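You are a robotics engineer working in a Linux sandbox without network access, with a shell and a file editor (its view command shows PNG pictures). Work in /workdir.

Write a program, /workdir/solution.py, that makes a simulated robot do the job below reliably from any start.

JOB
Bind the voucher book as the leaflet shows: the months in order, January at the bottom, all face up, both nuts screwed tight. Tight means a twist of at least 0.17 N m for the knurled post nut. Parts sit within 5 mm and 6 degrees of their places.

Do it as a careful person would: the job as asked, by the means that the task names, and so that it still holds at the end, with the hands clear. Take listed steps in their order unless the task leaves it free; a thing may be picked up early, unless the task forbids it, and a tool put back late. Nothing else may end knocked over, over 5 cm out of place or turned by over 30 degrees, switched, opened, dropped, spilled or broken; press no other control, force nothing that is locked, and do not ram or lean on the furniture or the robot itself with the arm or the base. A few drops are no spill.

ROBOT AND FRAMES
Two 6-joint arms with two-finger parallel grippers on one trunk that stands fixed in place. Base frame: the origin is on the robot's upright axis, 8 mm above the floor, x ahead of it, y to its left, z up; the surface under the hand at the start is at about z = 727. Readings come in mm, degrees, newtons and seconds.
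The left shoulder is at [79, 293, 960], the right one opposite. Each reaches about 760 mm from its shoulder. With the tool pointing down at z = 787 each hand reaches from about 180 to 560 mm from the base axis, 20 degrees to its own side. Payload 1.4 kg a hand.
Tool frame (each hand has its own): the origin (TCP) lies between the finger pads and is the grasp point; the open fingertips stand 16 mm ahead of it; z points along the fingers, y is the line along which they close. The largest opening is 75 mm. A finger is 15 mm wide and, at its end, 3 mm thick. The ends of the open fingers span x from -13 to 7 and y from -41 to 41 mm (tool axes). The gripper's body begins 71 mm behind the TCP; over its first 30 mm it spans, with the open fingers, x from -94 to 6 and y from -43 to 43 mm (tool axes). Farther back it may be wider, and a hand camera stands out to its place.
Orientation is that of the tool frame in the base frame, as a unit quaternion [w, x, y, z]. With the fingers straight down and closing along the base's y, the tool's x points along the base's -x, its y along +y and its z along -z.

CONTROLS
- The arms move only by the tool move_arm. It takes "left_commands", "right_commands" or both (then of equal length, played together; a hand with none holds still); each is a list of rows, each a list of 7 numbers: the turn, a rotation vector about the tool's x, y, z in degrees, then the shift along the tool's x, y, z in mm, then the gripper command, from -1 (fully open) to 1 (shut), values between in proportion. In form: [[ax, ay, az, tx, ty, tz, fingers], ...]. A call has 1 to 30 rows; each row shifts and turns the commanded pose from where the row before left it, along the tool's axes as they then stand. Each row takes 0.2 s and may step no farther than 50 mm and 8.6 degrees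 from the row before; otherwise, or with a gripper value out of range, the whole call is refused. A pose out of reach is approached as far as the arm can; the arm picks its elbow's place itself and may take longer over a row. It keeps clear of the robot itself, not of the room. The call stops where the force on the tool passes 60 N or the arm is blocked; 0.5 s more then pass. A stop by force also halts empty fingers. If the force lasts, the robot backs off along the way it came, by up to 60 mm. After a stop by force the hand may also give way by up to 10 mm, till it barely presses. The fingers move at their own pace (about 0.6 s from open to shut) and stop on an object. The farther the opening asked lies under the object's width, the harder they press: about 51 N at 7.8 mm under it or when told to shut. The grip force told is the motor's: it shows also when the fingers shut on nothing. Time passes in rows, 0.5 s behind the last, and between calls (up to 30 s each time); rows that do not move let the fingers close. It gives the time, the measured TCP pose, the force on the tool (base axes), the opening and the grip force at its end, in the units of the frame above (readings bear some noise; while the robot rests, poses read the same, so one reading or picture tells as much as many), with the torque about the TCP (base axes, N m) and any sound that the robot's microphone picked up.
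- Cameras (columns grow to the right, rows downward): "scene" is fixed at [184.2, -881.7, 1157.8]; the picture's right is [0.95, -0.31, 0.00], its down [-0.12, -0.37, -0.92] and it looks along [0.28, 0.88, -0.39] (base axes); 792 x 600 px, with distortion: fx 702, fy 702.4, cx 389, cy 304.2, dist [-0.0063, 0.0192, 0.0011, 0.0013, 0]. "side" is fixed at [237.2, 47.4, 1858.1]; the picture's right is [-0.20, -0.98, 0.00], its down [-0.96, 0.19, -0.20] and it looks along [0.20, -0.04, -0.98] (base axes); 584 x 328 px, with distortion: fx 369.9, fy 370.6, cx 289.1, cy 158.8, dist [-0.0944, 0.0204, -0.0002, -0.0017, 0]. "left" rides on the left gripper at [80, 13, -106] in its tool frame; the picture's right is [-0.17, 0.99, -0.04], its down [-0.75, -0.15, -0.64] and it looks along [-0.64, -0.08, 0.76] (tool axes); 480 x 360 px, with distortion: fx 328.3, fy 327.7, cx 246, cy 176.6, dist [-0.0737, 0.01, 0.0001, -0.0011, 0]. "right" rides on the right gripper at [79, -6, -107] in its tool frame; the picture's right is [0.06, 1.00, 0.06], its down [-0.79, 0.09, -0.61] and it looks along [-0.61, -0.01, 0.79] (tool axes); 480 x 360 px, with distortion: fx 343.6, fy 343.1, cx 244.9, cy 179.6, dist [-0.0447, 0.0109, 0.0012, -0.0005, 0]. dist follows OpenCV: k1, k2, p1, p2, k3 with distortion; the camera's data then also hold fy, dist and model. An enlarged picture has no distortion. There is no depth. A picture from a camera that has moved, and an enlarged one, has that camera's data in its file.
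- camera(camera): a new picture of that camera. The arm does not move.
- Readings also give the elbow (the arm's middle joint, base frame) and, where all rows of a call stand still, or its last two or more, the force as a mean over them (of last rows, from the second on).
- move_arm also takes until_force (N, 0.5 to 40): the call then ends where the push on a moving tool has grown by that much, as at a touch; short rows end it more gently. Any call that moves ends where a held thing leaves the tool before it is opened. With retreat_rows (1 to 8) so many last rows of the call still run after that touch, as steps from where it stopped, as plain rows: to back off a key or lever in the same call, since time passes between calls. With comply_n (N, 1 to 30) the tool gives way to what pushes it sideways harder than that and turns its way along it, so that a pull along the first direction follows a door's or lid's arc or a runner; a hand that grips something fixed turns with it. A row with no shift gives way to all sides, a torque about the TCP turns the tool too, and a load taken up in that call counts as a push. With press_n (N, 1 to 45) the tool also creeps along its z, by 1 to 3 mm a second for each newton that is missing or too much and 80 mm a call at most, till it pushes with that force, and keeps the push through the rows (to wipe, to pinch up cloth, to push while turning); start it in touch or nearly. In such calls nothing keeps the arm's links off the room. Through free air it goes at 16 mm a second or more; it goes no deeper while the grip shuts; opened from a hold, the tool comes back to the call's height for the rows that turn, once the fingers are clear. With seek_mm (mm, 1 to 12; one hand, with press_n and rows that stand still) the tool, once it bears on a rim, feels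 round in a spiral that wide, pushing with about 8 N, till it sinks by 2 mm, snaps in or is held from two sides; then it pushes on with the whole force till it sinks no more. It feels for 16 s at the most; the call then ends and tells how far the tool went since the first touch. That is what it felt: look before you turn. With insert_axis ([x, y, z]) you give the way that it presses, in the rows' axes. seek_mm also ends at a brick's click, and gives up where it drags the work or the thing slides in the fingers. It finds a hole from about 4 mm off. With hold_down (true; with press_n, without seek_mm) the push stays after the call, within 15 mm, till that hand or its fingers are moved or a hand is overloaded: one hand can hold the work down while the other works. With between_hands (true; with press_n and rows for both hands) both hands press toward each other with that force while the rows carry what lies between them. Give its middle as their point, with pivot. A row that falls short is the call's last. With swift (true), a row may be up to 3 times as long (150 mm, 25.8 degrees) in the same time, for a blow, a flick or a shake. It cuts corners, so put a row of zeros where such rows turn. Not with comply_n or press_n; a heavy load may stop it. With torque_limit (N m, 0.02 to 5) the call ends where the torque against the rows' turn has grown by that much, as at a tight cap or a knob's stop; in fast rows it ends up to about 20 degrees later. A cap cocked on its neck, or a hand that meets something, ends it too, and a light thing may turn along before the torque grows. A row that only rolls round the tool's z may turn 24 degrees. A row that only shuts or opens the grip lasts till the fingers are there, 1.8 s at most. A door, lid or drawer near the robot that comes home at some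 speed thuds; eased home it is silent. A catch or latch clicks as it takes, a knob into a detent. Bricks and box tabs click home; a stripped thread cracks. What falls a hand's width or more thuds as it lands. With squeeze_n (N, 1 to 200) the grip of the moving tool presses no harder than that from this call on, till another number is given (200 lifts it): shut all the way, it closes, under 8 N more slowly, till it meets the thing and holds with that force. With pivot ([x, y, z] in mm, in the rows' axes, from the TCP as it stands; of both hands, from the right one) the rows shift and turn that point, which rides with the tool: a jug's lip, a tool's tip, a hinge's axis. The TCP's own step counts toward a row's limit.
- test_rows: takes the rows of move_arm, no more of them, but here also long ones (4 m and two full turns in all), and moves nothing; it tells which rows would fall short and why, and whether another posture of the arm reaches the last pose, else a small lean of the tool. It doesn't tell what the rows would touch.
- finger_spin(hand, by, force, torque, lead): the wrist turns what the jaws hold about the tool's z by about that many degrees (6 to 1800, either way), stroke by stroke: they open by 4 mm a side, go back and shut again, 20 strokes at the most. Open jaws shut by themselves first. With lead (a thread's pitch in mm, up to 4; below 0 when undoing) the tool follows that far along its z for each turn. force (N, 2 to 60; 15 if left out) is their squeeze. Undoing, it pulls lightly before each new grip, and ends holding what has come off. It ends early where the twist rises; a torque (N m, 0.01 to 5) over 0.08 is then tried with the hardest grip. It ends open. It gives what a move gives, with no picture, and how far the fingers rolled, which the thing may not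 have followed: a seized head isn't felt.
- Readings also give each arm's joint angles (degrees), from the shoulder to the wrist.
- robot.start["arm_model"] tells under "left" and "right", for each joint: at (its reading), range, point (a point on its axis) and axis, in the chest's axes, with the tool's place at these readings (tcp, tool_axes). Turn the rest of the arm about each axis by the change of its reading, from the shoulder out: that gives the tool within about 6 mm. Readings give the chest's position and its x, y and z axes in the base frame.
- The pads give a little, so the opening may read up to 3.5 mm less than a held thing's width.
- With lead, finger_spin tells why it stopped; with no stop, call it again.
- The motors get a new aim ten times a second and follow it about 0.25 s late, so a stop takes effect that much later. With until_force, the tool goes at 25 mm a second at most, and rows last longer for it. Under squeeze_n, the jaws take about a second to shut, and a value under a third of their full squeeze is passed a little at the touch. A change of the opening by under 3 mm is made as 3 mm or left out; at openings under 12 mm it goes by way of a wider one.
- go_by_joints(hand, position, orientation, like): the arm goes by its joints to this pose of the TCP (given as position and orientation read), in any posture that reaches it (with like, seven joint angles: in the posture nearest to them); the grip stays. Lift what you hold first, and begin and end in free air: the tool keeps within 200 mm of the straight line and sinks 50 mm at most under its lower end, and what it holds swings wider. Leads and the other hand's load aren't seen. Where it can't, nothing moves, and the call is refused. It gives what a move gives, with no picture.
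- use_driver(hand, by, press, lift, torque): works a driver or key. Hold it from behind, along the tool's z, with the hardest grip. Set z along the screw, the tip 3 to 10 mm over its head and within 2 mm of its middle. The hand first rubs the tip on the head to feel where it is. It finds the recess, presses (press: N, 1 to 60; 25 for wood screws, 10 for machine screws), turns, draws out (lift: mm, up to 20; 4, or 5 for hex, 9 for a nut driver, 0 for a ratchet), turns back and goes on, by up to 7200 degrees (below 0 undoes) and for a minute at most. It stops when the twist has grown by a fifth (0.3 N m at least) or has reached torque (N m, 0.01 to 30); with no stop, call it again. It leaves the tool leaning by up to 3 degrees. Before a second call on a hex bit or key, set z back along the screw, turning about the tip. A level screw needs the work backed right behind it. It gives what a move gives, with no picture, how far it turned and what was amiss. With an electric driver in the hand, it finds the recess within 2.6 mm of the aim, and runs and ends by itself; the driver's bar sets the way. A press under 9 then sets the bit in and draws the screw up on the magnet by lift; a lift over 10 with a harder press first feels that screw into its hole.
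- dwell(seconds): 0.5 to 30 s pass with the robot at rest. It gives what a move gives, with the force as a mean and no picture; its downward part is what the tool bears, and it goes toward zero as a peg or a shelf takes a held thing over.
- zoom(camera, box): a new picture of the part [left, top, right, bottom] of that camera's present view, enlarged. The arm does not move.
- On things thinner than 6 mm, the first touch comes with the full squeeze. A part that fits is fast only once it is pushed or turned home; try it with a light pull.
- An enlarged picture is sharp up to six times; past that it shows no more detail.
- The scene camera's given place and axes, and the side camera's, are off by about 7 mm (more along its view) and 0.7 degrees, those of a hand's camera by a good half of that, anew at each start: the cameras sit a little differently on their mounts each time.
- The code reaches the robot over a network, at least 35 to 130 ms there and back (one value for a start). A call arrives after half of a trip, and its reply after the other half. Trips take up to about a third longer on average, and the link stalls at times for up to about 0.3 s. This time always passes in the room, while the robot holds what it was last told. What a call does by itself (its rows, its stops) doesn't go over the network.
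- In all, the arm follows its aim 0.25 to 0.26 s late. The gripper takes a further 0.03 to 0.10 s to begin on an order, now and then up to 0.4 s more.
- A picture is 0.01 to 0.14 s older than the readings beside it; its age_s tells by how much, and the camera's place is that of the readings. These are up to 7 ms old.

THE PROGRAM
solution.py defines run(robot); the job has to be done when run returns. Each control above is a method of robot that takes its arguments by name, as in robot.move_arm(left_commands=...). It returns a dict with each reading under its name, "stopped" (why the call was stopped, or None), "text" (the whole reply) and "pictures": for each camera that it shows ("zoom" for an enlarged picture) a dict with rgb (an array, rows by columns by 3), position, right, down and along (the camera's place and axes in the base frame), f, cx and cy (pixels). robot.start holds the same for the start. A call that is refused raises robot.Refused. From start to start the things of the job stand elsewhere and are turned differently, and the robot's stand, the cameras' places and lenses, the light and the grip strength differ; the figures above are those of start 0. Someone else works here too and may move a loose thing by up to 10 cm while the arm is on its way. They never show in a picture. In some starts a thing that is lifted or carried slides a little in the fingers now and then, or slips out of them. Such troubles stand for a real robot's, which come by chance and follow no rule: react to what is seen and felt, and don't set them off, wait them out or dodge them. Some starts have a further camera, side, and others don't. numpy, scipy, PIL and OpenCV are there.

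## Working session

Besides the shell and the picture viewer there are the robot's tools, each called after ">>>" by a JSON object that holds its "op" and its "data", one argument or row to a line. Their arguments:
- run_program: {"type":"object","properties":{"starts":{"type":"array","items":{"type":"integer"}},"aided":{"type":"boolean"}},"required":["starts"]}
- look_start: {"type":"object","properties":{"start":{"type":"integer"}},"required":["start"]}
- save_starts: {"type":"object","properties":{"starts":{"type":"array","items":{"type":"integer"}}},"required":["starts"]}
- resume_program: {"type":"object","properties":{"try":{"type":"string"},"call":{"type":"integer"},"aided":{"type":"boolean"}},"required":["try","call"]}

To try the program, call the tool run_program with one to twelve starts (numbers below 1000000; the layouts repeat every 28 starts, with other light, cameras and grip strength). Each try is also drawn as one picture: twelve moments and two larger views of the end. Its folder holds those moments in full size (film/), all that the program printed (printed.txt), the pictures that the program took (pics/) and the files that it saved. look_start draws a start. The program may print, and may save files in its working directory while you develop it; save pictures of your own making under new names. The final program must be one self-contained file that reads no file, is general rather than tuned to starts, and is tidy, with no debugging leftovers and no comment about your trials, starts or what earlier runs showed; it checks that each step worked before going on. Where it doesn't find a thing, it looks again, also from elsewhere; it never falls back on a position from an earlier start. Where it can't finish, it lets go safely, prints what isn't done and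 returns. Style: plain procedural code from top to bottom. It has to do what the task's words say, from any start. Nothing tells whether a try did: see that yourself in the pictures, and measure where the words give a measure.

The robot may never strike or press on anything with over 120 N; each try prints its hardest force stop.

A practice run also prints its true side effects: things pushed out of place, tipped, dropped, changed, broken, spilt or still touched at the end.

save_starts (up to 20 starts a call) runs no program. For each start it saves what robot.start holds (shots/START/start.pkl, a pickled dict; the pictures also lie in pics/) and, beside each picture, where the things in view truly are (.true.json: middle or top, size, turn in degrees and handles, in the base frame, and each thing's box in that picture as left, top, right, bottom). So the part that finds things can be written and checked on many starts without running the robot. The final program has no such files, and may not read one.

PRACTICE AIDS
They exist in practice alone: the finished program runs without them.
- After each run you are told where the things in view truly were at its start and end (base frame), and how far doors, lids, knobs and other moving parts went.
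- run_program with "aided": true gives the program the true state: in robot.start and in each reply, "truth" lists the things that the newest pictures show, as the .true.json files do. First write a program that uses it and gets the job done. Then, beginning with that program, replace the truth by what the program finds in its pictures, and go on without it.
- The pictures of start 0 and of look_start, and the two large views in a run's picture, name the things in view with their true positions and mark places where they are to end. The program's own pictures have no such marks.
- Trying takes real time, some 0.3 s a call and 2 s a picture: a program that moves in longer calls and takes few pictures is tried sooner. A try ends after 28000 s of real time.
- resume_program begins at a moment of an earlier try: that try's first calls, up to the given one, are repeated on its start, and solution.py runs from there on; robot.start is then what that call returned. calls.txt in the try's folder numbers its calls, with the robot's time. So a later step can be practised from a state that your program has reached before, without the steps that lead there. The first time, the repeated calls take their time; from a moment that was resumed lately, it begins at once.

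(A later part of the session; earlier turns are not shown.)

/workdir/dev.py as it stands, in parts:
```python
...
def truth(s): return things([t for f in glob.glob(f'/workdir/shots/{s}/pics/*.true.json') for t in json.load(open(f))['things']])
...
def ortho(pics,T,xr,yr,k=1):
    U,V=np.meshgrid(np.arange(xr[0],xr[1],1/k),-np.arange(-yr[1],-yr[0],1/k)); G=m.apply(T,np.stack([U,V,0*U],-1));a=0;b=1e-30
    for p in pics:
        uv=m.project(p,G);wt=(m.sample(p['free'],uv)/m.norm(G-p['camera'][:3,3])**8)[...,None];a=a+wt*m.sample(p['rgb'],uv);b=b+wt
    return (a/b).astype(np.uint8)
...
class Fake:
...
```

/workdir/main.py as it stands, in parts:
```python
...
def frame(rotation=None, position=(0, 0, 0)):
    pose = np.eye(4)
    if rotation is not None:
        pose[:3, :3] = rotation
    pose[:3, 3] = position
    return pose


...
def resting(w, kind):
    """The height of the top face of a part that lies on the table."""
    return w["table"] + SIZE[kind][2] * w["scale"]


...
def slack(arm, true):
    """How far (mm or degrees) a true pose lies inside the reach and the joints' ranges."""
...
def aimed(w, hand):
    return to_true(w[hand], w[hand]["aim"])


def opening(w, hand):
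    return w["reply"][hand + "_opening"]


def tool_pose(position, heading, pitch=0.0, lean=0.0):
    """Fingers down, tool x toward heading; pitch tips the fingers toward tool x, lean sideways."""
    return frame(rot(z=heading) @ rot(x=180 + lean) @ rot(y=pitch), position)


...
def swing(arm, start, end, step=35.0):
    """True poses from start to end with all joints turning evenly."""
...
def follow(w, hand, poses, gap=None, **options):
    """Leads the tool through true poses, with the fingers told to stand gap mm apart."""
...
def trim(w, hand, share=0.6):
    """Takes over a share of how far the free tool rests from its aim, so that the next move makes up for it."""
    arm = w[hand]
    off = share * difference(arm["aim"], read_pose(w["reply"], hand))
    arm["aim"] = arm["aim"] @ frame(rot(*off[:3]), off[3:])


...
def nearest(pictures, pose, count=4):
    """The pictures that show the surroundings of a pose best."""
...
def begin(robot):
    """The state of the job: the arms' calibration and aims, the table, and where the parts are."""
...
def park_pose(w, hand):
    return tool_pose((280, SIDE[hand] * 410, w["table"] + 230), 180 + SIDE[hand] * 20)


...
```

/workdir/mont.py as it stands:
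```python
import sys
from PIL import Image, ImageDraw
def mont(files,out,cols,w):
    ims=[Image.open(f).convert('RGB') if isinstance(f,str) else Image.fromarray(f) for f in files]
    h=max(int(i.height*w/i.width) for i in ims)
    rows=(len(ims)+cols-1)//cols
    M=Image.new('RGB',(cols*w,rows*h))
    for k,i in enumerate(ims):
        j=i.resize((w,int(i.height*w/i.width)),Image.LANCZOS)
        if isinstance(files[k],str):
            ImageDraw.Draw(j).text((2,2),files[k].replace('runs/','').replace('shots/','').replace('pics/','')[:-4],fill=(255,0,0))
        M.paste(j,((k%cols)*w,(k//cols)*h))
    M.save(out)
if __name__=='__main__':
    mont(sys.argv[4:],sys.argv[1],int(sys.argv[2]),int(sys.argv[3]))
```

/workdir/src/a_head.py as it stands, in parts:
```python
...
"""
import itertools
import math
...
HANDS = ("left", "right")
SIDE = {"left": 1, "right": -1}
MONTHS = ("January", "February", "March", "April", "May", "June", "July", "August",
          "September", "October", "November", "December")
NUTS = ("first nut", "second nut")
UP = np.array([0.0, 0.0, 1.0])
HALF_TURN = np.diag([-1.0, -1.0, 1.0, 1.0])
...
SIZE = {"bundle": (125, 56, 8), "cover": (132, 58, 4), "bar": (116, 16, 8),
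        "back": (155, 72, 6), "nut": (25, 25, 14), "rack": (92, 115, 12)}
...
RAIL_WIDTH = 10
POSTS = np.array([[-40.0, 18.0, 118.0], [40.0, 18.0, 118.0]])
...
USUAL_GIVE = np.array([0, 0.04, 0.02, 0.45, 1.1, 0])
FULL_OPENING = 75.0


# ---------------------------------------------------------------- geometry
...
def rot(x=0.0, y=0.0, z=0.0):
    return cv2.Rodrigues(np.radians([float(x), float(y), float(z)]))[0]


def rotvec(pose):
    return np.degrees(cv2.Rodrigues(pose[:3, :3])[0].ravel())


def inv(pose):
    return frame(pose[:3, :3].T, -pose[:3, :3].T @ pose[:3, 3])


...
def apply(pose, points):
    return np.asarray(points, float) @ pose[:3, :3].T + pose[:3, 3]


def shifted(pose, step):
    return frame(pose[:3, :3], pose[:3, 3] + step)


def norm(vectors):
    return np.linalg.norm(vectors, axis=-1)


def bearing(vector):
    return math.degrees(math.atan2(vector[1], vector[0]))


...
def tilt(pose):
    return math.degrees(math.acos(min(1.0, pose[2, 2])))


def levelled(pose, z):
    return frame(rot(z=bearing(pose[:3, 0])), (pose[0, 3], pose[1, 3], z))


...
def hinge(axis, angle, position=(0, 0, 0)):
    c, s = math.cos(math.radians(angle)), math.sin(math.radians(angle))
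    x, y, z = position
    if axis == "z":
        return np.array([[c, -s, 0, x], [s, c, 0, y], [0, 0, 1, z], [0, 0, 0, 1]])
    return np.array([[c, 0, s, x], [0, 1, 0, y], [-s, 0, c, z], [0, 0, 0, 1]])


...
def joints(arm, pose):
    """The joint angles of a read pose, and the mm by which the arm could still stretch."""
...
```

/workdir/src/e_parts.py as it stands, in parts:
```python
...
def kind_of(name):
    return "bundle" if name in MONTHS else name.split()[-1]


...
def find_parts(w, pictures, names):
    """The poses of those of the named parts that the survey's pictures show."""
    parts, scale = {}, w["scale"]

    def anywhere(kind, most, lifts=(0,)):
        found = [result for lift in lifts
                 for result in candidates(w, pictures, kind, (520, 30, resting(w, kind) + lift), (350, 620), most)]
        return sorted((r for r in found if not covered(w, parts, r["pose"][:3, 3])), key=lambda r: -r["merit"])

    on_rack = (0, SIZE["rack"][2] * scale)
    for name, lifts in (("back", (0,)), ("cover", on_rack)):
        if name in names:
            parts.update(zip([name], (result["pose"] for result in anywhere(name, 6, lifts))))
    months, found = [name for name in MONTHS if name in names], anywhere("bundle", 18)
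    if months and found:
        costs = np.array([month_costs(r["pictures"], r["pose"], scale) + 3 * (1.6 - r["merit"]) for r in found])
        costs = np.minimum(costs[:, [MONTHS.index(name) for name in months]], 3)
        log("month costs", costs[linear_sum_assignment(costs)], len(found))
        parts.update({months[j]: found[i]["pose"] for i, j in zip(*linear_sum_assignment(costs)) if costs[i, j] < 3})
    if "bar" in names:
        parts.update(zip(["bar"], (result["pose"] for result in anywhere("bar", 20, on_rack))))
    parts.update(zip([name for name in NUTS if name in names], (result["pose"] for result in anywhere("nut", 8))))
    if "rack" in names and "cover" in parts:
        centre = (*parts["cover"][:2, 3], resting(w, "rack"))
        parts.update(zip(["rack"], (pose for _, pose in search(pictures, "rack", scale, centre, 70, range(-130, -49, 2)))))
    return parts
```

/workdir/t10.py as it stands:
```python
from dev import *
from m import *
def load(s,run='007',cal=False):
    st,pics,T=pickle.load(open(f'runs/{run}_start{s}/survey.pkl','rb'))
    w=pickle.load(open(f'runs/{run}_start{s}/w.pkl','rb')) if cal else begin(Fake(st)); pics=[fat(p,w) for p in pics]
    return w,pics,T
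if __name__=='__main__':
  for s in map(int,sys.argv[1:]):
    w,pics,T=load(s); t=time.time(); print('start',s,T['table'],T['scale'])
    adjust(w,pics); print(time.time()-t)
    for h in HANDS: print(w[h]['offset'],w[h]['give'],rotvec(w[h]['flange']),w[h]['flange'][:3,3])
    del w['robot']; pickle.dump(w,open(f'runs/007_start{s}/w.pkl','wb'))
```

```bash
cd /workdir; ./L | grep '^T'
```

```text
T cover ([644.0, 3.0, 741.0], 98.0, 0, [739.0, 743.0]) [0.5, 0.4, 1.4] 0.0 39.2
Tfit 0.9634327607996324 [643.84 23.45 740.54]
T cover ([644.0, 3.0, 741.0], 98.0, 0, [739.0, 743.0]) [-6.6, 2.9, 1.8] 0.0 38.6
T cover ([521.0, -21.0, 729.0], 95.0, 0, [727.0, 731.0]) [4.0, -0.5, 4.4] 0.0 39.6
Tslack -25.544058326399522
T cover ([520.0, -20.0, 729.0], 95.0, 0, [727.0, 731.0]) [0.6, 0.4, -0.9] 71.9 0.1
Tfit 0.7464628613684788 [533.73 -16.45 716.79]
T cover ([512.0, -15.0, 729.0], 93.0, 0, [727.0, 731.0]) [0.2, -0.1, -0.2] 0.0 15.4
Theld 7 0.25670524076981976 [-0.29 0.32 -1. 0.22 0.54 -0.88]
T cover ([512.0, -15.0, 729.0], 93.0, 0, [727.0, 731.0]) [1.0, -0.1, 0.1] 0.0 15.5
Theld 15 0.23195470317026204 [-0.03 -0.59 0.23 1.29 -0.17 1.3 ]
T cover ([512.0, -15.0, 729.0], 93.0, 0, [727.0, 731.0]) [1.4, -0.5, 1.3] 0.0 15.1
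Theld 30 0.2553125660071212 [-0.05 -0.39 -1.4 0.54 0.13 0.02]
T bar ([711.0, 19.0, 743.0], -85.0, 0, [739.0, 747.0]) [2.5, -0.1, 0.9] 0.0 9.7
Tfit 0.9414507221971822 [707.25 40.38 742.8 ]
T bar ([712.0, 19.0, 743.0], -85.0, 0, [739.0, 747.0]) [-6.1, 1.3, 2.1] 0.0 10.0
T bar ([533.0, -2.0, 743.0], -97.0, 0, [739.0, 747.0]) [-4.4, 2.2, 4.8] 0.0 9.2
Tslack -11.643667587225082
T bar ([532.0, -2.0, 743.0], -97.0, 0, [739.0, 747.0]) [-2.8, 1.9, 0.6] 34.0 0.0
Tfit 0.45409377740353957 [542.92 2.13 735.24]
T bar ([520.0, -2.0, 743.0], -97.0, 0, [739.0, 747.0]) [-1.4, 1.1, 0.8] 0.0 12.8
Theld 7 0.3904396238781157 [ 0.01 0.72 4.53 -1.89 0.69 0.45]
T bar ([520.0, -2.0, 743.0], -97.0, 0, [739.0, 747.0]) [-1.4, 1.1, 1.1] 0.0 13.0
Theld 15 0.3846144441698418 [ 0. -0.53 3.09 -0. -0.54 -1.36]
T bar ([520.0, -2.0, 743.0], -97.0, 0, [739.0, 747.0]) [-1.3, 0.4, 1.3] 0.0 13.5
Theld 30 0.4507039388020833 [-0.01 -0.12 2.63 -0.39 -0.63 -1.19]
```

View /workdir/v/a.jpg

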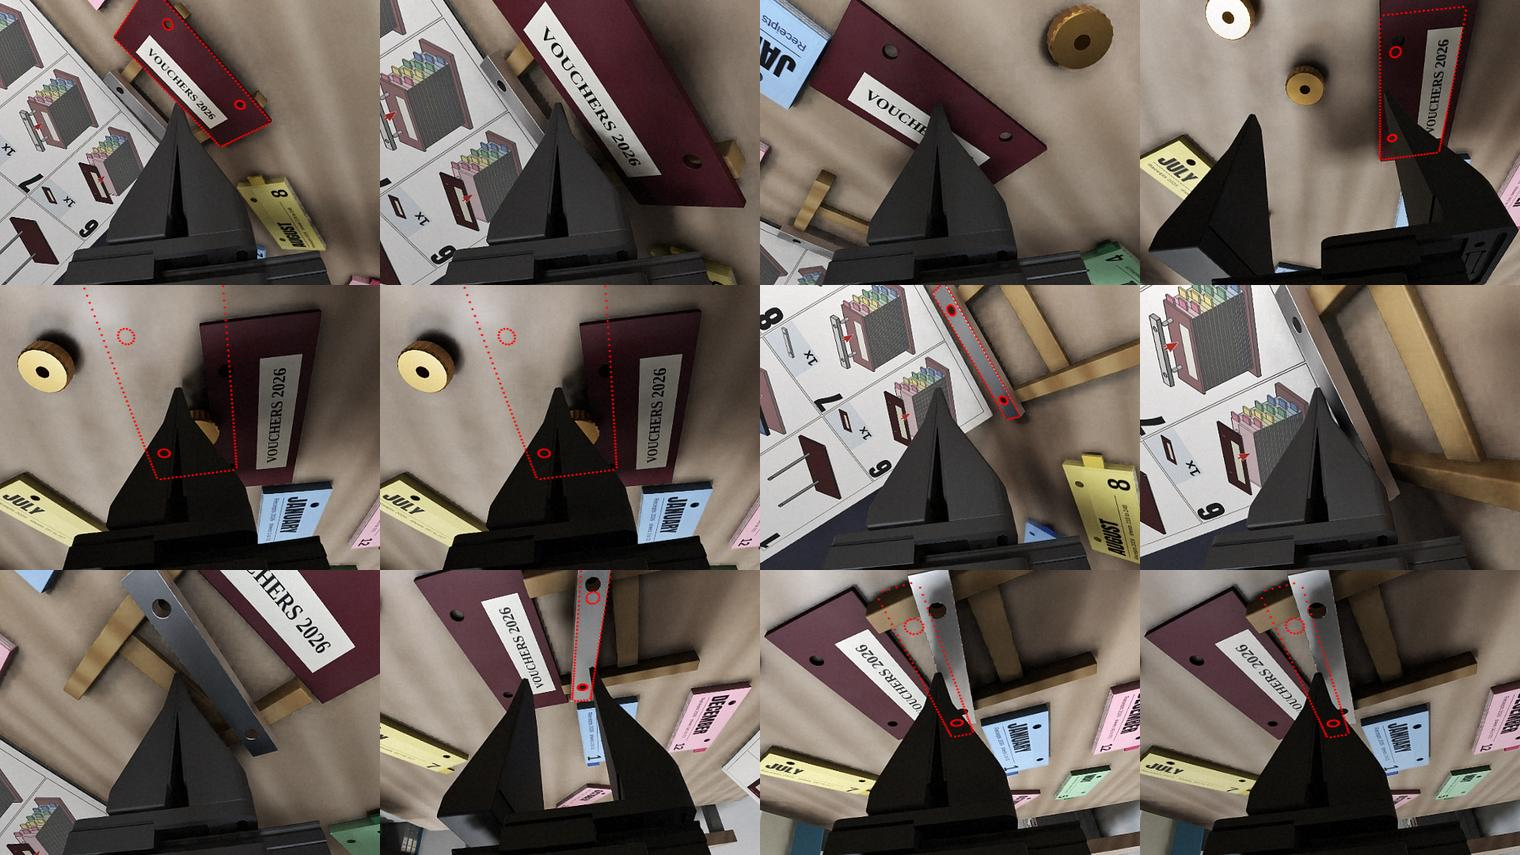

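```bash
cd /workdir; ./L | grep -i -B1 -E "force|block" | cut -c1-260; cat > t19.py <<'E'
from t10 import *
w,pics,T=load(0,cal=True)
for h,flip in (('left',180),('right',0)):
  for x in (270,300,340,380,420):
    print(h,x,[[int(min(slack(w[h],frame(rot(z=-90),(x,y,w['table']+z))@tool_pose((0,0,8),flip,p)) for z in (40,150))) for p in (0,10,18,25)] for y in (-50,0,50)])
for s in range(0,20,2):
    st=pickle.load(open(f'shots/{s}/start.pkl','rb'));w=begin(Fake(st))
    print([(w[h]['mount'][:3,3].round().tolist(),round(math.degrees(math.atan2(-w[h]['mount'][0,2],w[h]['mount'][2,2]))),round(w[h]['lens']['f'])) for h in HANDS])
E
python t19.py
```

```text
 #126 t=186.4 l n=13 p=[487.1, 8.5, 747.0] F=[-2.6, -1.6, 20.4]  gap=71.9 grip=0.1 
 #127 t=192.0 l n=3 {'squeeze_n': 7} p=[497.9, 12.1, 752.7] F=[-0.72, -0.81, 20.34]  gap=5.3 grip=0.0 stopped in row 1 (left hand): the force on the tool passed its limit at 60 N (the readings are from after the stop); t
left 270 [[18, 3, -14, -17], [25, 13, 3, -5], [29, 20, 12, 4]]
left 300 [[15, -1, -11, -30], [23, 11, 0, -10], [28, 18, 10, 2]]
left 340 [[9, -9, -30, -48], [19, 6, -6, -6], [25, 15, 6, -1]]
left 380 [[-3, -30, -51, -69], [13, -2, -12, -28], [20, 10, 0, -9]]
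left 420 [[-28, -54, -74, -91], [3, -18, -37, -52], [14, 2, -14, -16]]
right 270 [[25, 15, 7, 0], [20, 8, -1, -10], [13, -1, -19, -18]]
right 300 [[23, 13, 5, -2], [18, 6, -4, -15], [10, -6, -12, -30]]
right 340 [[20, 10, 1, -6], [14, 1, -11, -7], [4, -9, -31, -48]]
right 380 [[16, 5, -4, -14], [8, -7, -13, -29], [-3, -31, -52, -69]]
right 420 [[10, -2, -2, -16], [-1, -18, -37, -53], [-28, -55, -75, -91]]
[([80.0, 12.0, -107.0], 40, 328), ([79.0, -5.0, -107.0], 38, 344)]
[([81.0, 3.0, -106.0], 37, 343), ([87.0, -13.0, -107.0], 37, 345)]
[([80.0, 12.0, -106.0], 36, 320), ([81.0, -8.0, -105.0], 36, 298)]
[([79.0, 6.0, -107.0], 38, 313), ([85.0, -8.0, -104.0], 35, 354)]
[([83.0, 10.0, -110.0], 38, 305), ([85.0, -11.0, -104.0], 32, 296)]
[([85.0, 11.0, -106.0], 40, 336), ([79.0, -5.0, -106.0], 36, 300)]
[([86.0, 2.0, -107.0], 36, 352), ([85.0, -12.0, -104.0], 40, 370)]
[([84.0, 9.0, -109.0], 39, 330), ([81.0, -9.0, -107.0], 37, 298)]
[([81.0, 4.0, -110.0], 34, 300), ([78.0, -3.0, -104.0], 42, 310)]
[([84.0, 8.0, -109.0], 40, 322), ([85.0, -8.0, -104.0], 38, 357)]
```

```bash
cd /workdir; cat > t20.py <<'E'
from t10 import *
ims=[]
for s in (0,4,7,12):
    w,pics,T=load(s,cal=True);sc=w['scale'];C=w['parts']['cover']
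    F=frame(rot(z=-90),(C[0,3]+25,C[1,3],resting(w,'rack')))
    ims.append(ortho(nearest(pics,F,2),F,(-100,100),(-85,85),2.2))
mont(ims,'v/a.jpg',4,440)
import collections
print(collections.Counter((t['name'],t['tilt']) for f in glob.glob('shots/*/pics/*scene.true.json') for t in json.load(open(f))['things'] if 'bundle' not in t['name'] or t['tilt']>0))
E
python t20.py
```

```text
Counter({('voucher book back', 0): 20, ('voucher book cover', 0): 20, ('knurled post nut', 0): 20, ('clamp bar', 0): 19, ('clamp bar', 6): 1})
```

View /workdir/v/a.jpg

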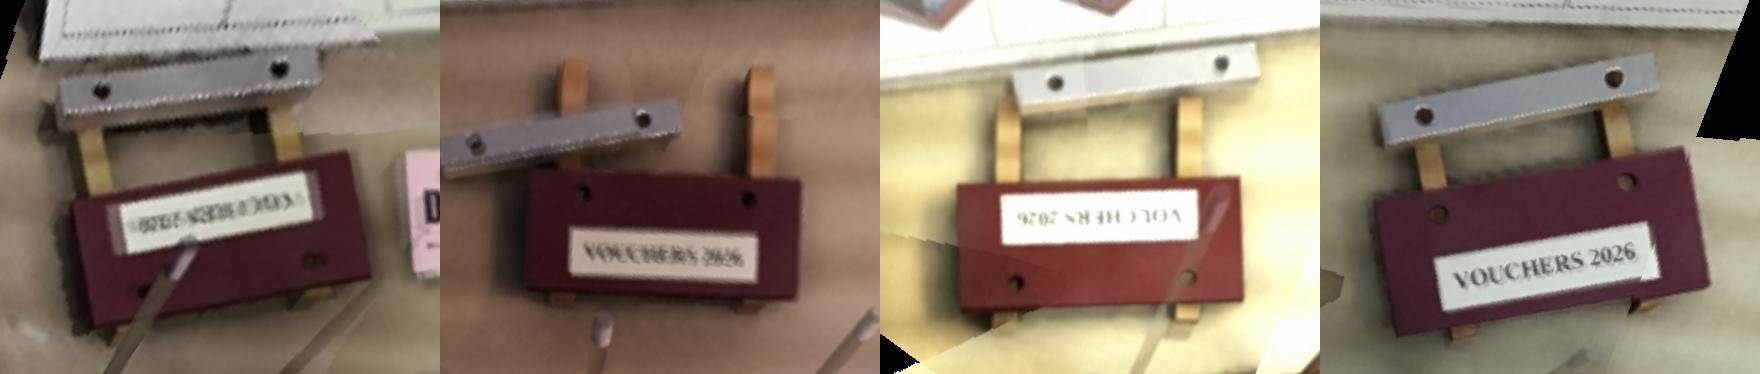

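```bash
cd /workdir; cat > src/f_room.py <<'E'

# ---------------------------------------------------------------- keeping clear

def stack_height(w):
    return sum(SIZE[kind_of(name)][2] for name in w["bound"] if name not in NUTS)


def blocks(w, name):
    """A part as boxes, each given by its lowest and its highest corner, at nominal size."""
    length, width, height = SIZE[kind_of(name)]
    a, b = length / 2, width / 2
    if name == "rack":
        return [((-a, -b, -height), (RAIL_WIDTH - a, b, 0)), ((a - RAIL_WIDTH, -b, -height), (a, b, 0)),
                ((-a, -6, -height), (a, 6, -4))]
    spans = [((-a, -b, -height), (a, b, 0))]
    if name in MONTHS:
        y = 18 * (MONTHS.index(name) % 3 - 1)
        spans.append(((a, y - 8, -height), (a + 12, y + 8, 0)))
    if name == "back":
        spans += [((x - 7, y - 7, 0), (x + 7, y + 7, z + 4)) for x, y, z in POSTS]
        spans.append(((-66, -29, 0), (75, 29, stack_height(w))))
    return spans


def room(w, *without):
    """The boxes of all other parts: the matrices that lead into them, their half sizes and their owners."""
    boxes = [(inv(pose @ frame(None, np.add(low, high) * w["scale"] / 2)), np.subtract(high, low) * w["scale"] / 2, name)
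             for name, pose in w["parts"].items() if name not in without for low, high in blocks(w, name)]
    return [np.array(column) for column in zip((frame(None, (0, 0, 0)), np.zeros(3), "floor"), *boxes)]


def distances(boxes, pose, balls):
    """From each box to the nearest of some balls (x, y, z, radius) that ride on a pose."""
    into, halves, _ = boxes
    beyond = np.abs(apply(pose, balls[:, :3]) @ into[:, :3, :3].transpose(0, 2, 1) + into[:, None, :3, 3]) - halves[:, None]
    return (norm(np.maximum(beyond, 0)) + np.minimum(beyond.max(2), 0) - balls[:, 3]).min(1)


@functools.lru_cache(None)
def hand_balls(gap):
    balls = [(x, y, -75, 14) for x in (-80, -56, -32, -8) for y in (-36, -12, 12, 36)]
    balls += [(-44, 0, z, radius) for z, radius in ((-105, 36), (-135, 36), (-170, 48))]
    balls += [(x, 0, -115, 12) for x in range(0, 80, 12)] + [(92, y, -116, 19) for y in (-8, 8)]
    for z, side in itertools.product((14.5, 11, 7, 2, -4, -11, -19, -28, -38, -52), (-1, 1)):
        radius = np.interp(z, (-48, -14, 16), (19, 5, 3)) / 2
        rear = np.interp(z, (-45, -32, -5, 16), (-94, -61, -25, -4.5)) + 1.4 * radius
        balls += [(x, side * (gap / 2 + radius), z, radius)
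                  for x in np.linspace(rear, 7 - radius, 2 + int(-rear / (4 + radius)))]
    return np.array(balls)


def part_balls(w, name):
    length, width, height = SIZE[kind_of(name)]
    xs = np.linspace(-length / 2, length / 2 + 12 * (name in MONTHS), 2 + length // 10)
    ys = np.linspace(-width / 2, width / 2, 2 + width // 10)
    return np.array([(x, y, 2 - height, 0) for x in xs for y in ys]) * w["scale"]


def clearance(w, hand, boxes, pose):
    """How far a hand at this pose, and what it holds, is from the boxes and the table."""
    bodies = [(pose, hand_balls(round(opening(w, hand))))]
    if w[hand]["load"]:
        bodies.append((pose @ w[hand]["held"], part_balls(w, w[hand]["load"])))
    return min(min(distances(boxes, at, balls).min(), (apply(at, balls[:, :3])[:, 2] - balls[:, 3]).min() - w["table"])
               for at, balls in bodies)


def raised(arm, pose, z):
    """The pose lifted to a height, and drawn in or out as far as the reach demands."""
    inward = (arm["base"] - pose[:3, 3]) * (1, 1, 0)
    options = [shifted(pose, UP * max(0, z - pose[2, 3]) + inward * step / norm(inward))
               for step in (0, 10, 20, -20, 35, -40, 50, 70, -70)]
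    return max(options, key=lambda option: min(2, slack(arm, option)))


def travel(w, hand, goal, gap=None):
    """Goes to a pose in free air by the lowest way that keeps clear."""
    arm, start, boxes = w[hand], aimed(w, hand), room(w, w[hand]["load"])
    needed = min(12, clearance(w, hand, boxes, start) - 1, clearance(w, hand, boxes, goal) - 1)
    ways = []
    for height in (0, 70, 120, 175, 230):
        stops = [start, raised(arm, start, w["table"] + height), raised(arm, goal, w["table"] + height), goal]
        way = [pose for a, b in zip(stops, stops[1:]) if not np.allclose(a, b) for pose in swing(arm, a, b, 20)]
        ways.append((min(clearance(w, hand, boxes, pose) for pose in way + [goal]), way))
        if ways[-1][0] >= needed:
            break
    follow(w, hand, max(ways, key=lambda rated: rated[0])[1][:-1] + [goal], gap)
    trim(w, hand)


def use(w, hand):
    """Parks the other arm."""
    other = HANDS[hand == "left"]
    if norm(aimed(w, other)[:3, 3] - park_pose(w, other)[:3, 3]) > 30:
        travel(w, other, park_pose(w, other))

E
cat > src/g_plan.py <<'E'

# ---------------------------------------------------------------- planning

def grasp(w, kind, heading, pitch, along=0.0, lean=0.0):
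    """The tool's pose on a part, with the fingertips as low as its underside."""
    pose = tool_pose((0, 0, 0), heading, 0, lean) @ frame(rot(y=pitch))
    pinch = apply(pose, (0, 0, 12))
    lowest = apply(pose, [(x, y * SIZE[kind][1], 16) for x in (-4.5, 7) for y in (-0.5, 0.5)])[:, 2].min()
    return shifted(pose, rot(z=heading) @ (along * w["scale"], 0, 0) - (*pinch[:2], lowest + SIZE[kind][2] * w["scale"]))


def binding_grasps(w, kind):
    """The grasps by which a part is put on the posts, with the camera looking down on it."""
    if kind == "nut":
        return [grasp(w, kind, heading, 0) @ frame(None, (0, 0, -1)) for heading in range(0, 360, 30)]
    return [grasp(w, kind, heading, 25, -10) for heading in ((0, 180) if kind == "bar" else (0,))]


def carrying_grasps(w, kind):
    """The grasps by which a part may be moved on the table, surest first."""
    if kind == "back":
        height = max(85, stack_height(w) + 18) * w["scale"]
        return [tool_pose((x * w["scale"], y * w["scale"], height), heading, pitch)
                for pitch in (-30, -45, -10) for heading in (-100, -80, -125, -55, 90) for x, y, _ in POSTS]
    if kind == "nut":
        return [grasp(w, kind, heading, pitch) for pitch in (0, -20, -40) for heading in range(0, 360, 30)]
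    ways = [(0, 0, 0), (15, 0, 0), (-15, 0, 0), (25, 0, 0), (-28, 0, 0), (0, -22, 0), (0, 22, 0), (-28, -15, 0), (-40, -15, 0)]
    if kind == "bar":
        ways += [(pitch, along, side * 10) for pitch, along in ((0, 0), (-28, 0), (-40, -20)) for side in (-1, 1)]
    return [grasp(w, kind, heading, *way) for way in ways for heading in (0, 180)]


def spread(w, kind):
    """How wide the fingers open round a part."""
    return 36 if kind == "back" else round(min(FULL_OPENING, SIZE[kind][1] * w["scale"] + 15))


def in_reach(arm, tool):
    return min(slack(arm, tool), slack(arm, shifted(tool, LIFT * UP)))


def can_grip(w, hand, name, tool, boxes, margin=0):
    return (in_reach(w[hand], tool) > 3 + margin
            and distances(boxes, tool, hand_balls(spread(w, kind_of(name)))).min() > 1 + 0.7 * margin)


def suits_binding(w, book, margin=0):
    """Whether the binding hand can thread parts and turn nuts on a back at this pose."""
    arm, top, grip = w[BINDER], shifted(book, POSTS[0, 2] * w["scale"] * UP), binding_grasps(w, "bundle")[0]
    tools = [top @ frame(rot(z=turn), step) @ grip for turn, step in ((0, (0, 0, -50)), (0, (0, 0, 30)), (-15, (35, 0, 20)), (0, (0, -55, 20)))]
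    tools += [nut_pose(w, tip + 35 * UP) for tip in apply(book, POSTS * w["scale"])]
    return all(slack(arm, tool) > 2 + margin for tool in tools)


def nut_pose(w, position, turn=0.0):
    return tool_pose(position, bearing(w[BINDER]["base"] - position) + turn)


def free_spots(w, name, rating, suits):
    """Poses on the table, lowest rating first, that suit and leave room round the part."""
    boxes, balls, z = room(w, name), part_balls(w, name), resting(w, kind_of(name))
    spots = [hinge("z", yaw, (x, y, z)) for y in range(-360, 390, 30) for x in range(280 + abs(y) // 5, 600, 25)
             for yaw in range(-180, 180, 15)]
    for spot in sorted(spots, key=rating):
        if suits(spot) and distances(boxes, spot, balls).min() > 14:
            yield spot


def plan_carry(w, hand, name, rating, suits):
    """A grasp and a free spot for moving a part with this hand, or None."""
    pose, boxes = w["parts"][name], room(w, name)
    grips = [grip for grip in carrying_grasps(w, kind_of(name)) if can_grip(w, hand, name, pose @ grip, boxes)]
    for grip in grips[:6]:
        for spot in free_spots(w, name, rating, lambda spot: can_grip(w, hand, name, spot @ grip, boxes, 5) and suits(spot)):
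            return grip, spot
    return None


def plan_handover(w, hand, name):
    """A move after which the binding hand can take the part as it needs to, or else at least at all."""
    kind, pose, boxes = kind_of(name), w["parts"][name], room(w, name)

    def effort(spot):
        from_book = norm(spot[:3, 3] - w["parts"]["back"][:3, 3])
        return norm(spot[:3, 3] - pose[:3, 3]) + abs(rotvec(inv(pose) @ spot)[2]) - min(from_book, 180)

    choices = [binding_grasps(w, kind)] + [[grasp(w, kind, 0, pitch)] for pitch in (0, -28)]
    for grips in choices:
        plan = plan_carry(w, hand, name, effort,
                          lambda spot: any(can_grip(w, BINDER, name, spot @ grip, boxes, 8) for grip in grips))
        if plan:
            return plan
    return None


def plan_book(w, hand):
    """A move that brings the back well within the binding hand's reach and away from the other parts."""
    boxes, balls = room(w, "back"), part_balls(w, "back")

    def hindrance(spot):
        if not -135 < bearing(spot[:3, 0]) < -45 or spot[1, 3] < 0:
            return 1000
        return spot[0, 3] + 0.4 * abs(spot[1, 3] - 180) - 2 * min(50, distances(boxes, spot, balls).min())

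    return plan_carry(w, hand, "back", hindrance, lambda spot: suits_binding(w, spot, 8))


def plan_aside(w, hand, name, other):
    """A move that takes a part out of the way of another one."""
    pose, keep_off = w["parts"][name], np.array([w["parts"][other][:2, 3], w["parts"]["back"][:2, 3], (430, -40)])

    def effort(spot):
        crowding = np.maximum(0, 220 - norm(keep_off - spot[:2, 3])).sum()
        return norm(spot[:3, 3] - pose[:3, 3]) + abs(rotvec(inv(pose) @ spot)[2]) + 3 * crowding

    return plan_carry(w, hand, name, effort, lambda spot: norm(spot[:3, 3] - pose[:3, 3]) > 50)


def blade(w, hand, point, normal, depth, lean):
    """The pose at which the shut fingers, leaning outward, touch an upright face at a point of its foot."""
    side = 1 if lean > 0 else -1
    pose = tool_pose(point, bearing(point - w[hand]["base"]) - 90 * side, 0, lean) @ frame(None, (0, -3 * side, -16))
    balls = hand_balls(0)
    centres = apply(pose, balls[:, :3]) - point
    low = centres[:, 2] - balls[:, 3] < depth
    return shifted(pose, -normal * (centres[low] @ normal - balls[low, 3]).min())


def on_rack(w, name):
    pose, rack = w["parts"][name], w["parts"].get("rack")
    return (rack is not None and name in ("cover", "bar") and pose[2, 3] > resting(w, name) + 4 - tilt(pose)
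            and abs(apply(inv(rack), pose[:3, 3])[1]) < 60 * w["scale"] and norm(pose[:3, 3] - rack[:3, 3]) < 100)


def pushes(w, name):
    """Ways to push a part: the point and the normal of the touch, in its frame, and the poses that it runs through."""
    kind, scale = kind_of(name), w["scale"]
    a, b, height = np.array(SIZE[kind]) * scale / (2, 2, 1)
    pose = levelled(w["parts"][name], w["parts"][name][2, 3])
    if on_rack(w, name):
        rack = w["parts"]["rack"]
        far = np.sign(pose[:3, 1] @ rack[:3, 1])
        x = np.clip(apply(inv(pose), rack[:3, 3])[0], -8, 8)
        yield (np.array([x, far * b, 1 - 0.9 * height]), np.array([0, far, 0]),
               [shifted(pose, -rack[:3, 1] * step) for step in range(0, 150, 10)])
        return
    touches = [((x * a, side * b), (0, side)) for side in (-1, 1) for x in (0, -0.2, 0.2, -0.45, 0.45, -0.75, 0.75)]
    touches += [((side * a, y * b), (side, 0)) for side in (-1, 1) for y in ((0,) if b < 20 else (-0.6, 0, 0.6))
                if side < 0 or name not in MONTHS or abs(y * b / 18 - (MONTHS.index(name) % 3 - 1)) > 0.5]
    for (point, normal), slant in itertools.product(touches, (0, -20, 20)):
        point, normal = np.r_[point, -height], np.r_[normal, 0]
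        force = rot(z=slant) @ -normal
        spin = np.cross(point, force)[2] / (0.55 * math.hypot(a, b)) ** 2
        share = 10 / norm(force + np.cross(spin * UP, point))
        step = hinge("z", math.degrees(spin * share), force * share)
        yield point, normal, list(itertools.accumulate([pose] + [step] * (6 if normal[0] else 11), np.matmul))


def shortfall(w, kind, pose):
    """By how much a part at this pose lies beyond an easy grasp."""
    return max(0, 20 - max(slack(w[hand], shifted(pose @ grip, LIFT * UP)) for hand in HANDS for grip in w["far grasps"]))


def plan_push(w, hand, name, bold):
    """The tool's way for a push that brings a part nearer or frees it, and where that leaves it; or None.

    A bold push may nudge other parts.
    """
    kind, boxes, balls, arm = kind_of(name), room(w, name), part_balls(w, name), w[hand]
    grips, racked = carrying_grasps(w, kind), on_rack(w, name)
    others = room(w, name, "rack") if racked else boxes
    far_grips = [grasp(w, kind, heading, *way) for heading in (0, 180) for way in ((0, 0), (-28, -15))]

    def settled(pose):
        rests = racked and apply(inv(w["parts"]["rack"]), pose[:3, 3])[1] > -43 * w["scale"]
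        return levelled(pose, resting(w, kind) + rests * SIZE["rack"][2] * w["scale"])

    def trouble(pose):
        beyond = 18 - max(slack(w[h], shifted(pose @ grip, LIFT * UP)) for h in HANDS for grip in far_grips)
        return max(0, beyond) + 1.5 * max(0, 14 - distances(others, pose, balls).min())

    start = settled(w["parts"][name])
    tightest, now, options = min(3, distances(others, start, balls).min() - 0.5), trouble(start), []
    for point, normal, poses in pushes(w, name):
        touches = 0
        for count, pose in enumerate(map(settled, poses[1:]), 2):
            touches += distances(others, pose, balls).min() < tightest
            if touches > 3 * bold or pose[0, 3] < 280:
                break
            fallen = pose[2, 3] < start[2, 3] - 1
            if count > 2 and not (fallen and distances(boxes, pose, balls).min() < 0):
                cost = trouble(pose) + count + 6 * touches + 50 * (fallen and kind == "bar")
                options.append((cost, point, normal, poses[:count], pose))
    plans = []
    for cost, point, normal, poses, end in sorted(options, key=lambda option: option[0]):
        if len(plans) >= 12 or cost > now + 40:
            break
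        path = [(apply(pose, point), pose[:3, :3] @ normal) for pose in [poses[0] @ frame(None, 7 * normal)] + poses]
        for lean in (side * lean for lean in (15, 25, 35, 42, 48, 52, 55) for side in (1, -1)):
            if in_reach(arm, blade(w, hand, *path[0], -point[2], lean)) < 3:
                continue
            way = [blade(w, hand, *touch, -point[2], lean) for touch in path]
            if (all(slack(arm, tool) > 3 for tool in way)
                    and all(distances(others, tool, hand_balls(0)).min() > 1 for tool in way[:2 if bold else None])):
                grippable = any(can_grip(w, h, name, end @ grip, boxes, 6) for h in HANDS for grip in grips)
                plans.append((cost - 45 * grippable, way, end))
                break
    best = min(plans, key=lambda plan: plan[0], default=None)
    return best[1:] if best and best[0] < now else None


def plan_step(w, hand, name, bold=False):
    """What this hand can do next toward binding a part: the deed's name and its plan; or None."""
    pose, boxes = w["parts"][name], room(w, name)
    if name == "back":
        plan = plan_book(w, hand)
        return plan and ("carry", plan)
    grips = [grip for grip in binding_grasps(w, kind_of(name)) if can_grip(w, hand, name, pose @ grip, boxes)]
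    if hand == BINDER and grips:
        return "bind", [max(grips, key=lambda grip: in_reach(w[hand], pose @ grip) - 0.1 * abs(joints(w[hand], pose @ grip)[0][5]))]
    plan = plan_handover(w, hand, name)
    if plan:
        return "carry", plan
    plan = plan_push(w, hand, name, bold)
    return plan and ("push", plan)

E
python - <<'E'
import re
s=open('src/g_plan.py').read()
s=s.replace(s[s.index("def shortfall"):s.index("def plan_push")],"");open('src/g_plan.py','w').write(s)
s=open('src/a_head.py').read()
s=s.replace("import itertools","import functools\nimport itertools").replace('SIDE = {"left": 1, "right": -1}\n','SIDE = {"left": 1, "right": -1}\nBINDER = "left"\n').replace("FULL_OPENING = 75.0\n","FULL_OPENING = 75.0\nLIFT = 32.0\n");open('src/a_head.py','w').write(s)
s=open('src/e_parts.py').read()
s=s.replace(s[s.index('    if "rack" in names and'):],'''    return parts


def rack_under(w, parts):
    """The pose of the rack, with y away from the robot, from the cover or the bar that lies on it; or None."""
    for name, offset in (("cover", 22), ("bar", -43)):
        if name in parts and parts[name][2, 3] > resting(w, name) + 6:
            pose = levelled(parts[name], resting(w, "rack"))
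            return (pose if pose[0, 1] > 0 else pose @ HALF_TURN) @ frame(None, (0, offset * w["scale"], 0))
    return None

''');open('src/e_parts.py','w').write(s)
E
cat > sim.py <<'E'
from dev import *
from m import *
def world(s):
    T=truth(s);st=pickle.load(open(f'shots/{s}/start.pkl','rb'));w=begin(Fake(st));w['table']=T['table'];w['scale']=T['scale']
    P=w['parts']={n:T[n] for n in MONTHS+('cover','bar','back')};P['first nut']=T['nut'];P['second nut']=shifted(T['nut'],(20,-55,0));P['rack']=rack_under(w,P)
    return w
if __name__=='__main__':
  for s in map(int,sys.argv[1:]):
    w=world(s);P=w['parts'];t=time.time();out=[]
    for n in ('back',)+MONTHS+('cover','bar')+NUTS:
        o=n[:3]+('^' if on_rack(w,n) else '')+':'
        for it in range(9):
            hs=sorted(HANDS,key=lambda h:norm(P[n][:3,3]-w[h]['base'])-100*(h==BINDER))
            for bold,h in [(b,h) for b in (0,1) for h in hs]:
                st=plan_step(w,h,n,bold)
                if st: break
            if not st: o+='FAIL';break
            if st[0]=='bind': del P[n];w['bound'].append(n);break
            E=st[1][1];o+=h[0]+st[0][0].upper()+'!'*bold
            if st[0]=='push': o+=f"{len(st[1][0])-2}/{rotvec(inv(P[n])@E)[2]:.0f}"
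            P[n]=E
            if n=='back': o+=f"{E[0,3]:.0f},{E[1,3]:.0f},{bearing(E[:3,0]):.0f}";break
        if o[-1]!=':': out.append(o)
    print(s,round(time.time()-t),' '.join(out),flush=True)
E
python sim.py 0 1 2 3 > o1.txt 2>&1 & python sim.py 7 16 15 19 >o2.txt 2>&1; wait; cat o1.txt o2.txt
```

```text
0 46 bac:lC292,60,-120 Jan:rC Feb:lP5/-31lP4/-28lP2/-7lP2/7lP4/-3FAIL Mar:rC May:rP6/43rC Jul:rCrCrCrCrCrCrCrCrC Aug:lP7/25 Oct:rC Nov:lP6/-38lC Dec:rP7/-25rC cov^:lP13/0lC bar^:FAIL
1 61 bac:lC280,0,-120 Jan:rC Feb:lP4/31lP5/25lC Mar:rClC May:rP11/62rC Jul:rCrCrCrCrCrCrCrCrC Aug:lP4/27 Sep:lC Oct:rC Nov:lC Dec:rP6/23rC cov^:lP7/0lC bar^:lP8/0lC
2 36 bac:lC292,60,-120 Jan:rC Feb:lP5/-32lC Mar:rC May:rP8/-57rC Jul:rCrCrCrCrCrCrCrCrC Aug:lP6/22 Oct:rC Dec:rP5/-18rC cov^:lP12/0 bar^:lP14/0lC
3 12 bac:lC292,60,-105 Jan:lC Feb:lC Mar:rCrCrCrCrCrCrCrCrC May:rP10/76rP11/-10rC Jul:lC Sep:lC Oct:rC Dec:lP10/37lC cov^:lC bar^:lP7/0
7 29 bac:lC298,90,-120 Jan:lP2/0lP2/-13lP2/-14lP2/0lP2/0lP2/0lP2/0lP2/0lP2/0 Feb:lP7/45lC Mar:rCrCrCrCrCrCrCrCrC May:rP4/25rC Jul:rC Aug:lP3/19 Oct:rCrCrCrCrCrCrCrCrC Nov:lC Dec:lP4/-22lP2/-4rP6/-29rC cov^:lP8/0lC bar^:lP14/0
16 29 bac:lC310,150,-105 Jan:rC Feb:lP6/38lP3/19FAIL Mar:rCrCrCrCrCrCrCrCrC Apr:lP3/-11lC May:rC Jul:rCrCrCrCrCrCrCrCrC Aug:lP10/37lC Oct:rC Nov:lC Dec:rC cov^:lP7/0lP2/0lP2/12lC bar^:rP8/0lP7/0 sec:rC
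15 20 bac:lC298,90,-105 Jan:lC Feb:lP4/-14lC Mar:rCrCrCrCrCrCrCrCrC May:rP6/-37rP6/-43lP2/13rP3/-11FAIL Aug:lC Oct:rP4/-14rC Dec:lP8/29lC cov^:lC bar^:lP8/0
19 72 bac:rC298,90,-105 Jan:rCrCrCrCrCrCrCrCrC Feb:lP6/-39lP7/-52lP11/-10FAIL Mar:rClC May:rC Jul:rC Aug:lP11/51lC Oct:rC Nov:lC Dec:rC cov^:lP7/0lP2/0lP2/0lP2/0lP2/0lP2/0lP2/0lP2/0lP2/0 bar^:rP9/0lP3/0lP2/-13lP2/13lP2/0lP2/0rC sec:rCrCrCrCrCrCrCrCrC
```

```bash
cd /workdir; cat > t21.py <<'E'
from sim import *
w=world(0);a=w['left']
for way in ((0,0),(0,-22),(-15,0),(-28,0),(-28,-15),(-40,-15),(-44,-30)):
    o=[]
    for rel in (0,20,40,60,90):
        g=grasp(w,'bundle',0,*way)
        o.append(max(d for d in range(450,760,3) if in_reach(a,hinge('z',-90-rel,(79+d,293,resting(w,'bundle')))@g)>3))
    print(way,o,apply(g,(92,0,-116))[2]+8)
for y in range(450,-30,-60): print(y,[[yaw for yaw in range(-150,-30,15) if suits_binding(w,hinge('z',yaw,(x,y,resting(w,'back'))),8)] for x in (280,340,400,460)])
E
python t21.py
```

```text
(0, 0) [507, 492, 480, 468, 465] 132.0Traceback (most recent call last):
  File "/workdir/t21.py", line 7, in <module>
    o.append(max(d for d in range(450,760,3) if in_reach(a,hinge('z',-90-rel,(79+d,293,resting(w,'bundle')))@g)>3))
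             ~~~^^^^^^^^^^^^^^^^^^^^^^^^^^^^^^^^^^^^^^^^^^^^^^^^^^^^^^^^^^^^^^^^^^^^^^^^^^^^^^^^^^^^^^^^^^^^^^^^^^
ValueError: max() iterable argument is empty
```

```bash
cd /workdir; sed -i 's/range(450,760,3)/range(400,760,3)/; s/(79+d,293/(a["base"][0]+d,a["base"][1]/; s/(-28,-15),(-40,-15),(-44,-30)/(-28,15),(-40,15),(-44,30),(-44,48)/' t21.py; python t21.py
```

```text
(0, 0) [526, 511, 496, 487, 484] 132.0
(0, -22) [523, 499, 481, 469, 460] 132.0
(-15, 0) [526, 535, 541, 547, 550] 105.50259023644276
(-28, 0) [520, 550, 577, 595, 607] 76.64399942057764
(-28, 15) [520, 553, 586, 607, 622] 76.64399942057764
(-40, 15) [508, 565, 616, 652, 673] 46.48091966834927
(-44, 30) [493, 568, 631, 676, 703] 35.906892155687196
(-44, 48) [484, 568, 640, 691, 721] 35.906892155687196
450 [[-90, -75, -60, -45], [-90, -75, -60, -45], [-75, -60, -45], []]
390 [[-120, -105, -90, -75, -60], [-105, -90, -75, -60, -45], [-90, -75, -60, -45], [-75]]
330 [[-150, -135, -120, -105, -90, -75], [-120, -105, -90, -75, -60], [-105, -90, -75, -60], [-75]]
270 [[-150, -135, -120, -105, -90], [-135, -120, -105, -90, -75], [-105, -90, -75], [-90, -75]]
210 [[-150, -135, -120, -105], [-135, -120, -105, -90], [-120, -105, -90, -75], []]
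150 [[-150, -135, -120, -105], [-135, -120, -105, -90], [-120, -105, -90], []]
90 [[-150, -135, -120, -105], [-135, -120, -105], [-120, -105], []]
30 [[-150, -135, -120], [-135, -120, -105], [], []]
```

```bash
cd /workdir; python - <<'E'
s=open('src/g_plan.py').read()
s=s.replace("(-28, -15, 0), (-40, -15, 0)]","(-28, 15, 0),\n            (-41, 15, 0), (-43, 30, 0)]").replace("(-40, -20))","(-40, 20))").replace("((0, 0), (-28, -15))","((0, 0), (-41, 15))")
s=s.replace("(0, -20, 20))","(0, -28, 28))")
s=s.replace(s[s.index("def plan_handover"):s.index("def plan_book")],'''def plan_handover(w, hand, name, grips):
    """A move after which the binding hand can take the part by one of these grasps."""
    pose, boxes = w["parts"][name], room(w, name)

    def effort(spot):
        from_book = norm(spot[:3, 3] - w["parts"]["back"][:3, 3])
        return norm(spot[:3, 3] - pose[:3, 3]) + abs(rotvec(inv(pose) @ spot)[2]) - min(from_book, 180)

    return plan_carry(w, hand, name, effort,
                      lambda spot: any(can_grip(w, BINDER, name, spot @ grip, boxes, 10) for grip in grips))


''')
s=s[:s.index("def plan_step")]+'''def next_step(w, name):
    """What to do next toward binding a part: the deed, the hand and the plan; or None."""
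    kind, pose, boxes = kind_of(name), w["parts"][name], room(w, name)
    grips = [grip for grip in binding_grasps(w, kind) if can_grip(w, BINDER, name, pose @ grip, boxes)]
    if grips:
        return "bind", BINDER, [min(grips, key=lambda grip: abs(joints(w[BINDER], pose @ grip)[0][5]))]
    hands = sorted(HANDS, key=lambda hand: norm(pose[:3, 3] - w[hand]["base"]))
    for grips, hand in itertools.product((binding_grasps(w, kind), [grasp(w, kind, 0, pitch) for pitch in (0, -28)]), hands):
        plan = plan_handover(w, hand, name, grips)
        if plan:
            return "carry", hand, plan
    for bold, hand in itertools.product((False, True), hands):
        plan = plan_push(w, hand, name, bold)
        if plan:
            return "push", hand, plan
    return None

'''
s=s.replace("cost = trouble(pose) + count + 6","cost = trouble(pose) + count / 2 + 3").replace("1.5 * max(0, 14 -","max(0, 14 -")
s=s.replace("return spot[0, 3] + 0.4 * abs(spot[1, 3] - 180) - 2 * min(50,","return spot[0, 3] + 0.9 * abs(spot[1, 3] - 240) - 2 * min(40,")
open('src/g_plan.py','w').write(s)
s=open('sim.py').read()
s=s.replace(s[s.index("            hs=sorted"):s.index("            if not st:")],'''            if n=='back':
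                for h in HANDS:
                    st=plan_book(w,h)
                    if st: st=('carry',h,st);break
            else: st=next_step(w,n)
            if st: h=st[1];st=st[::2]
''').replace("o+='FAIL';break","o+=f'FAIL{min(norm((P[n][:3,3]-w[h][\"base\"])[:2]) for h in HANDS):.0f}';del P[n];break")
open('sim.py','w').write(s)
E
python sim.py 0 1 2 3 4 5 6 8 9 10 > o1.txt 2>&1 & python sim.py 7 16 15 19 11 12 13 14 17 18 >o2.txt 2>&1; wait; cat o1.txt o2.txt
```

```text
Traceback (most recent call last):
  File "/workdir/sim.py", line 21, in <module>
    E=st[1][1];o+=h[0]+st[0][0].upper()+'!'*bold
                                            ^^^^
NameError: name 'bold' is not defined. Did you mean: 'world'?
Traceback (most recent call last):
  File "/workdir/sim.py", line 21, in <module>
    E=st[1][1];o+=h[0]+st[0][0].upper()+'!'*bold
                                            ^^^^
NameError: name 'bold' is not defined. Did you mean: 'world'?
```

```bash
cd /workdir; sed -i "s/+'!'\*bold//" sim.py; sed -i "s/if o\[-1\]!=':'/if o[-1]!=':' and o[3:]!=':rC'/" sim.py; python sim.py 0 1 2 3 4 5 6 8 9 10 > o1.txt 2>&1 & python sim.py 7 16 15 19 11 12 13 14 17 18 >o2.txt 2>&1; wait; cat o1.txt o2.txt
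```

```text
0 35 bac:lC292,60,-120 Feb:lP6/-38lP3/-23lP3/14lP2/-15lP2/0FAIL706 May:rP3/-21rC Aug:lP4/27lC Nov:lP4/-27lC Dec:rP4/-27rC cov^:lP7/0lC bar^:FAIL709
1 13 bac:lC292,60,-105 Feb:lP6/45lP5/22lC May:rP5/-36rC Aug:lP3/21 Sep:lC Nov:lC Dec:rP4/29rC cov^:lP7/0lC bar^:lP8/0lC
2 51 bac:lC292,60,-120 Jan:rCrC Feb:lP5/-36lC Mar:rCrC Aug:lP3/20 cov^:rC bar^:lP8/0rC
3 4 bac:lC292,60,-105 Jan:lC Feb:lC May:rP8/57rC Jul:lC Sep:lC Dec:lP4/28lC cov^:lC bar^:lP7/0
4 6 bac:lC310,150,-120 Feb:lP4/-29lC May:rP5/-38rC Aug:lP2/16 Nov:lC Dec:rP5/-36rC cov^:lP6/0lC bar^:lC
5 6 bac:lC415,300,-60 Jan:lC Feb:lC May:rP6/39rP7/32rC Aug:lC Sep:lC Nov:lC Dec:lP3/14lC bar^:lC
6 12 bac:lC328,240,-105 Feb:lP6/-37lP3/-21FAIL743 Aug:lP5/32lC Nov:lP5/-32lC Dec:rP2/-13rC cov^:rP7/0rC bar^:rP9/0rC
8 19 bac:lC292,60,-120 Feb:lP7/31lC Mar:lC Aug:lP4/-26lC Dec:rP2/-13rC cov^:lP7/0lC bar^:lP8/0lC
9 6 bac:lC328,240,-105 Jan:rP2/-15rC Feb:lP4/-28lC May:rP10/73rC Aug:lP5/23 Dec:rP6/-42rC cov^:lC bar^:lP5/0lC
10 14 bac:lC292,60,-105 Feb:lP3/-14lC May:rP11/-77rC Aug:lP4/18 Sep:lC Nov:lC Dec:rP6/41rC cov^:lP7/0lC bar^:lP8/0lC
7 12 bac:lC304,120,-120 Feb:lP6/41lC May:rP3/19rC Aug:lP2/14 Nov:lC Dec:rP6/-28rC cov^:lP7/0lC bar^:lP9/0lC
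16 14 bac:lC322,210,-90 Feb:lP6/39lP6/37lP2/14FAIL747 Aug:lP6/41lC Nov:lC cov^:rC bar^:rP8/0rC
15 7 bac:lC298,90,-105 Jan:lC Feb:lP2/-9lC May:rP6/-38rP6/-45rC Aug:lC Oct:rP3/-14rC Dec:lP3/14lC cov^:lC bar^:lP7/0
19 14 bac:lC340,300,-120 Feb:lP6/-40lP7/-52lP9/8lC Aug:lP6/-42lC Nov:lC cov^:rC bar^:rC
11 12 bac:lC384,270,-75 Feb:lP4/-18lC May:rP11/77rC Aug:lP4/19 Sep:lC Nov:lC Dec:rP5/-34rC cov^:lP8/0lC bar^:lP14/0
12 12 bac:lC298,90,-105 Feb:lP7/44lC May:rP6/38rC Aug:lP5/-21lC Nov:lC Dec:rP2/-13rC cov^:lP7/0lC bar^:lP8/0lC
13 13 bac:lC328,240,-105 Feb:lP11/-76lC May:rP3/-21rC Aug:lP4/26lC Nov:lC Dec:rP2/-15rC cov^:lP7/0rC bar^:lP14/0lC
14 8 bac:lC328,240,-105 Jan:rP2/-14rC Feb:lP6/-42lC May:rP11/-72rC Aug:lP3/21 Oct:rP2/14rC Nov:lC Dec:rP5/-35rC cov^:lC bar^:lP8/0
17 39 bac:lC334,270,-120 Feb:lP8/-54lCrC Apr:lC May:rP2/-13rC Aug:lP3/13lC Sep:lC Nov:lP2/-13lC cov^:rC bar^:rC
18 7 bac:lC328,240,-105 Feb:lP3/-19lC Aug:lP4/18 Sep:lC Nov:lC Dec:rP4/-26rC cov^:lP7/0lC bar^:lP9/0lC
```

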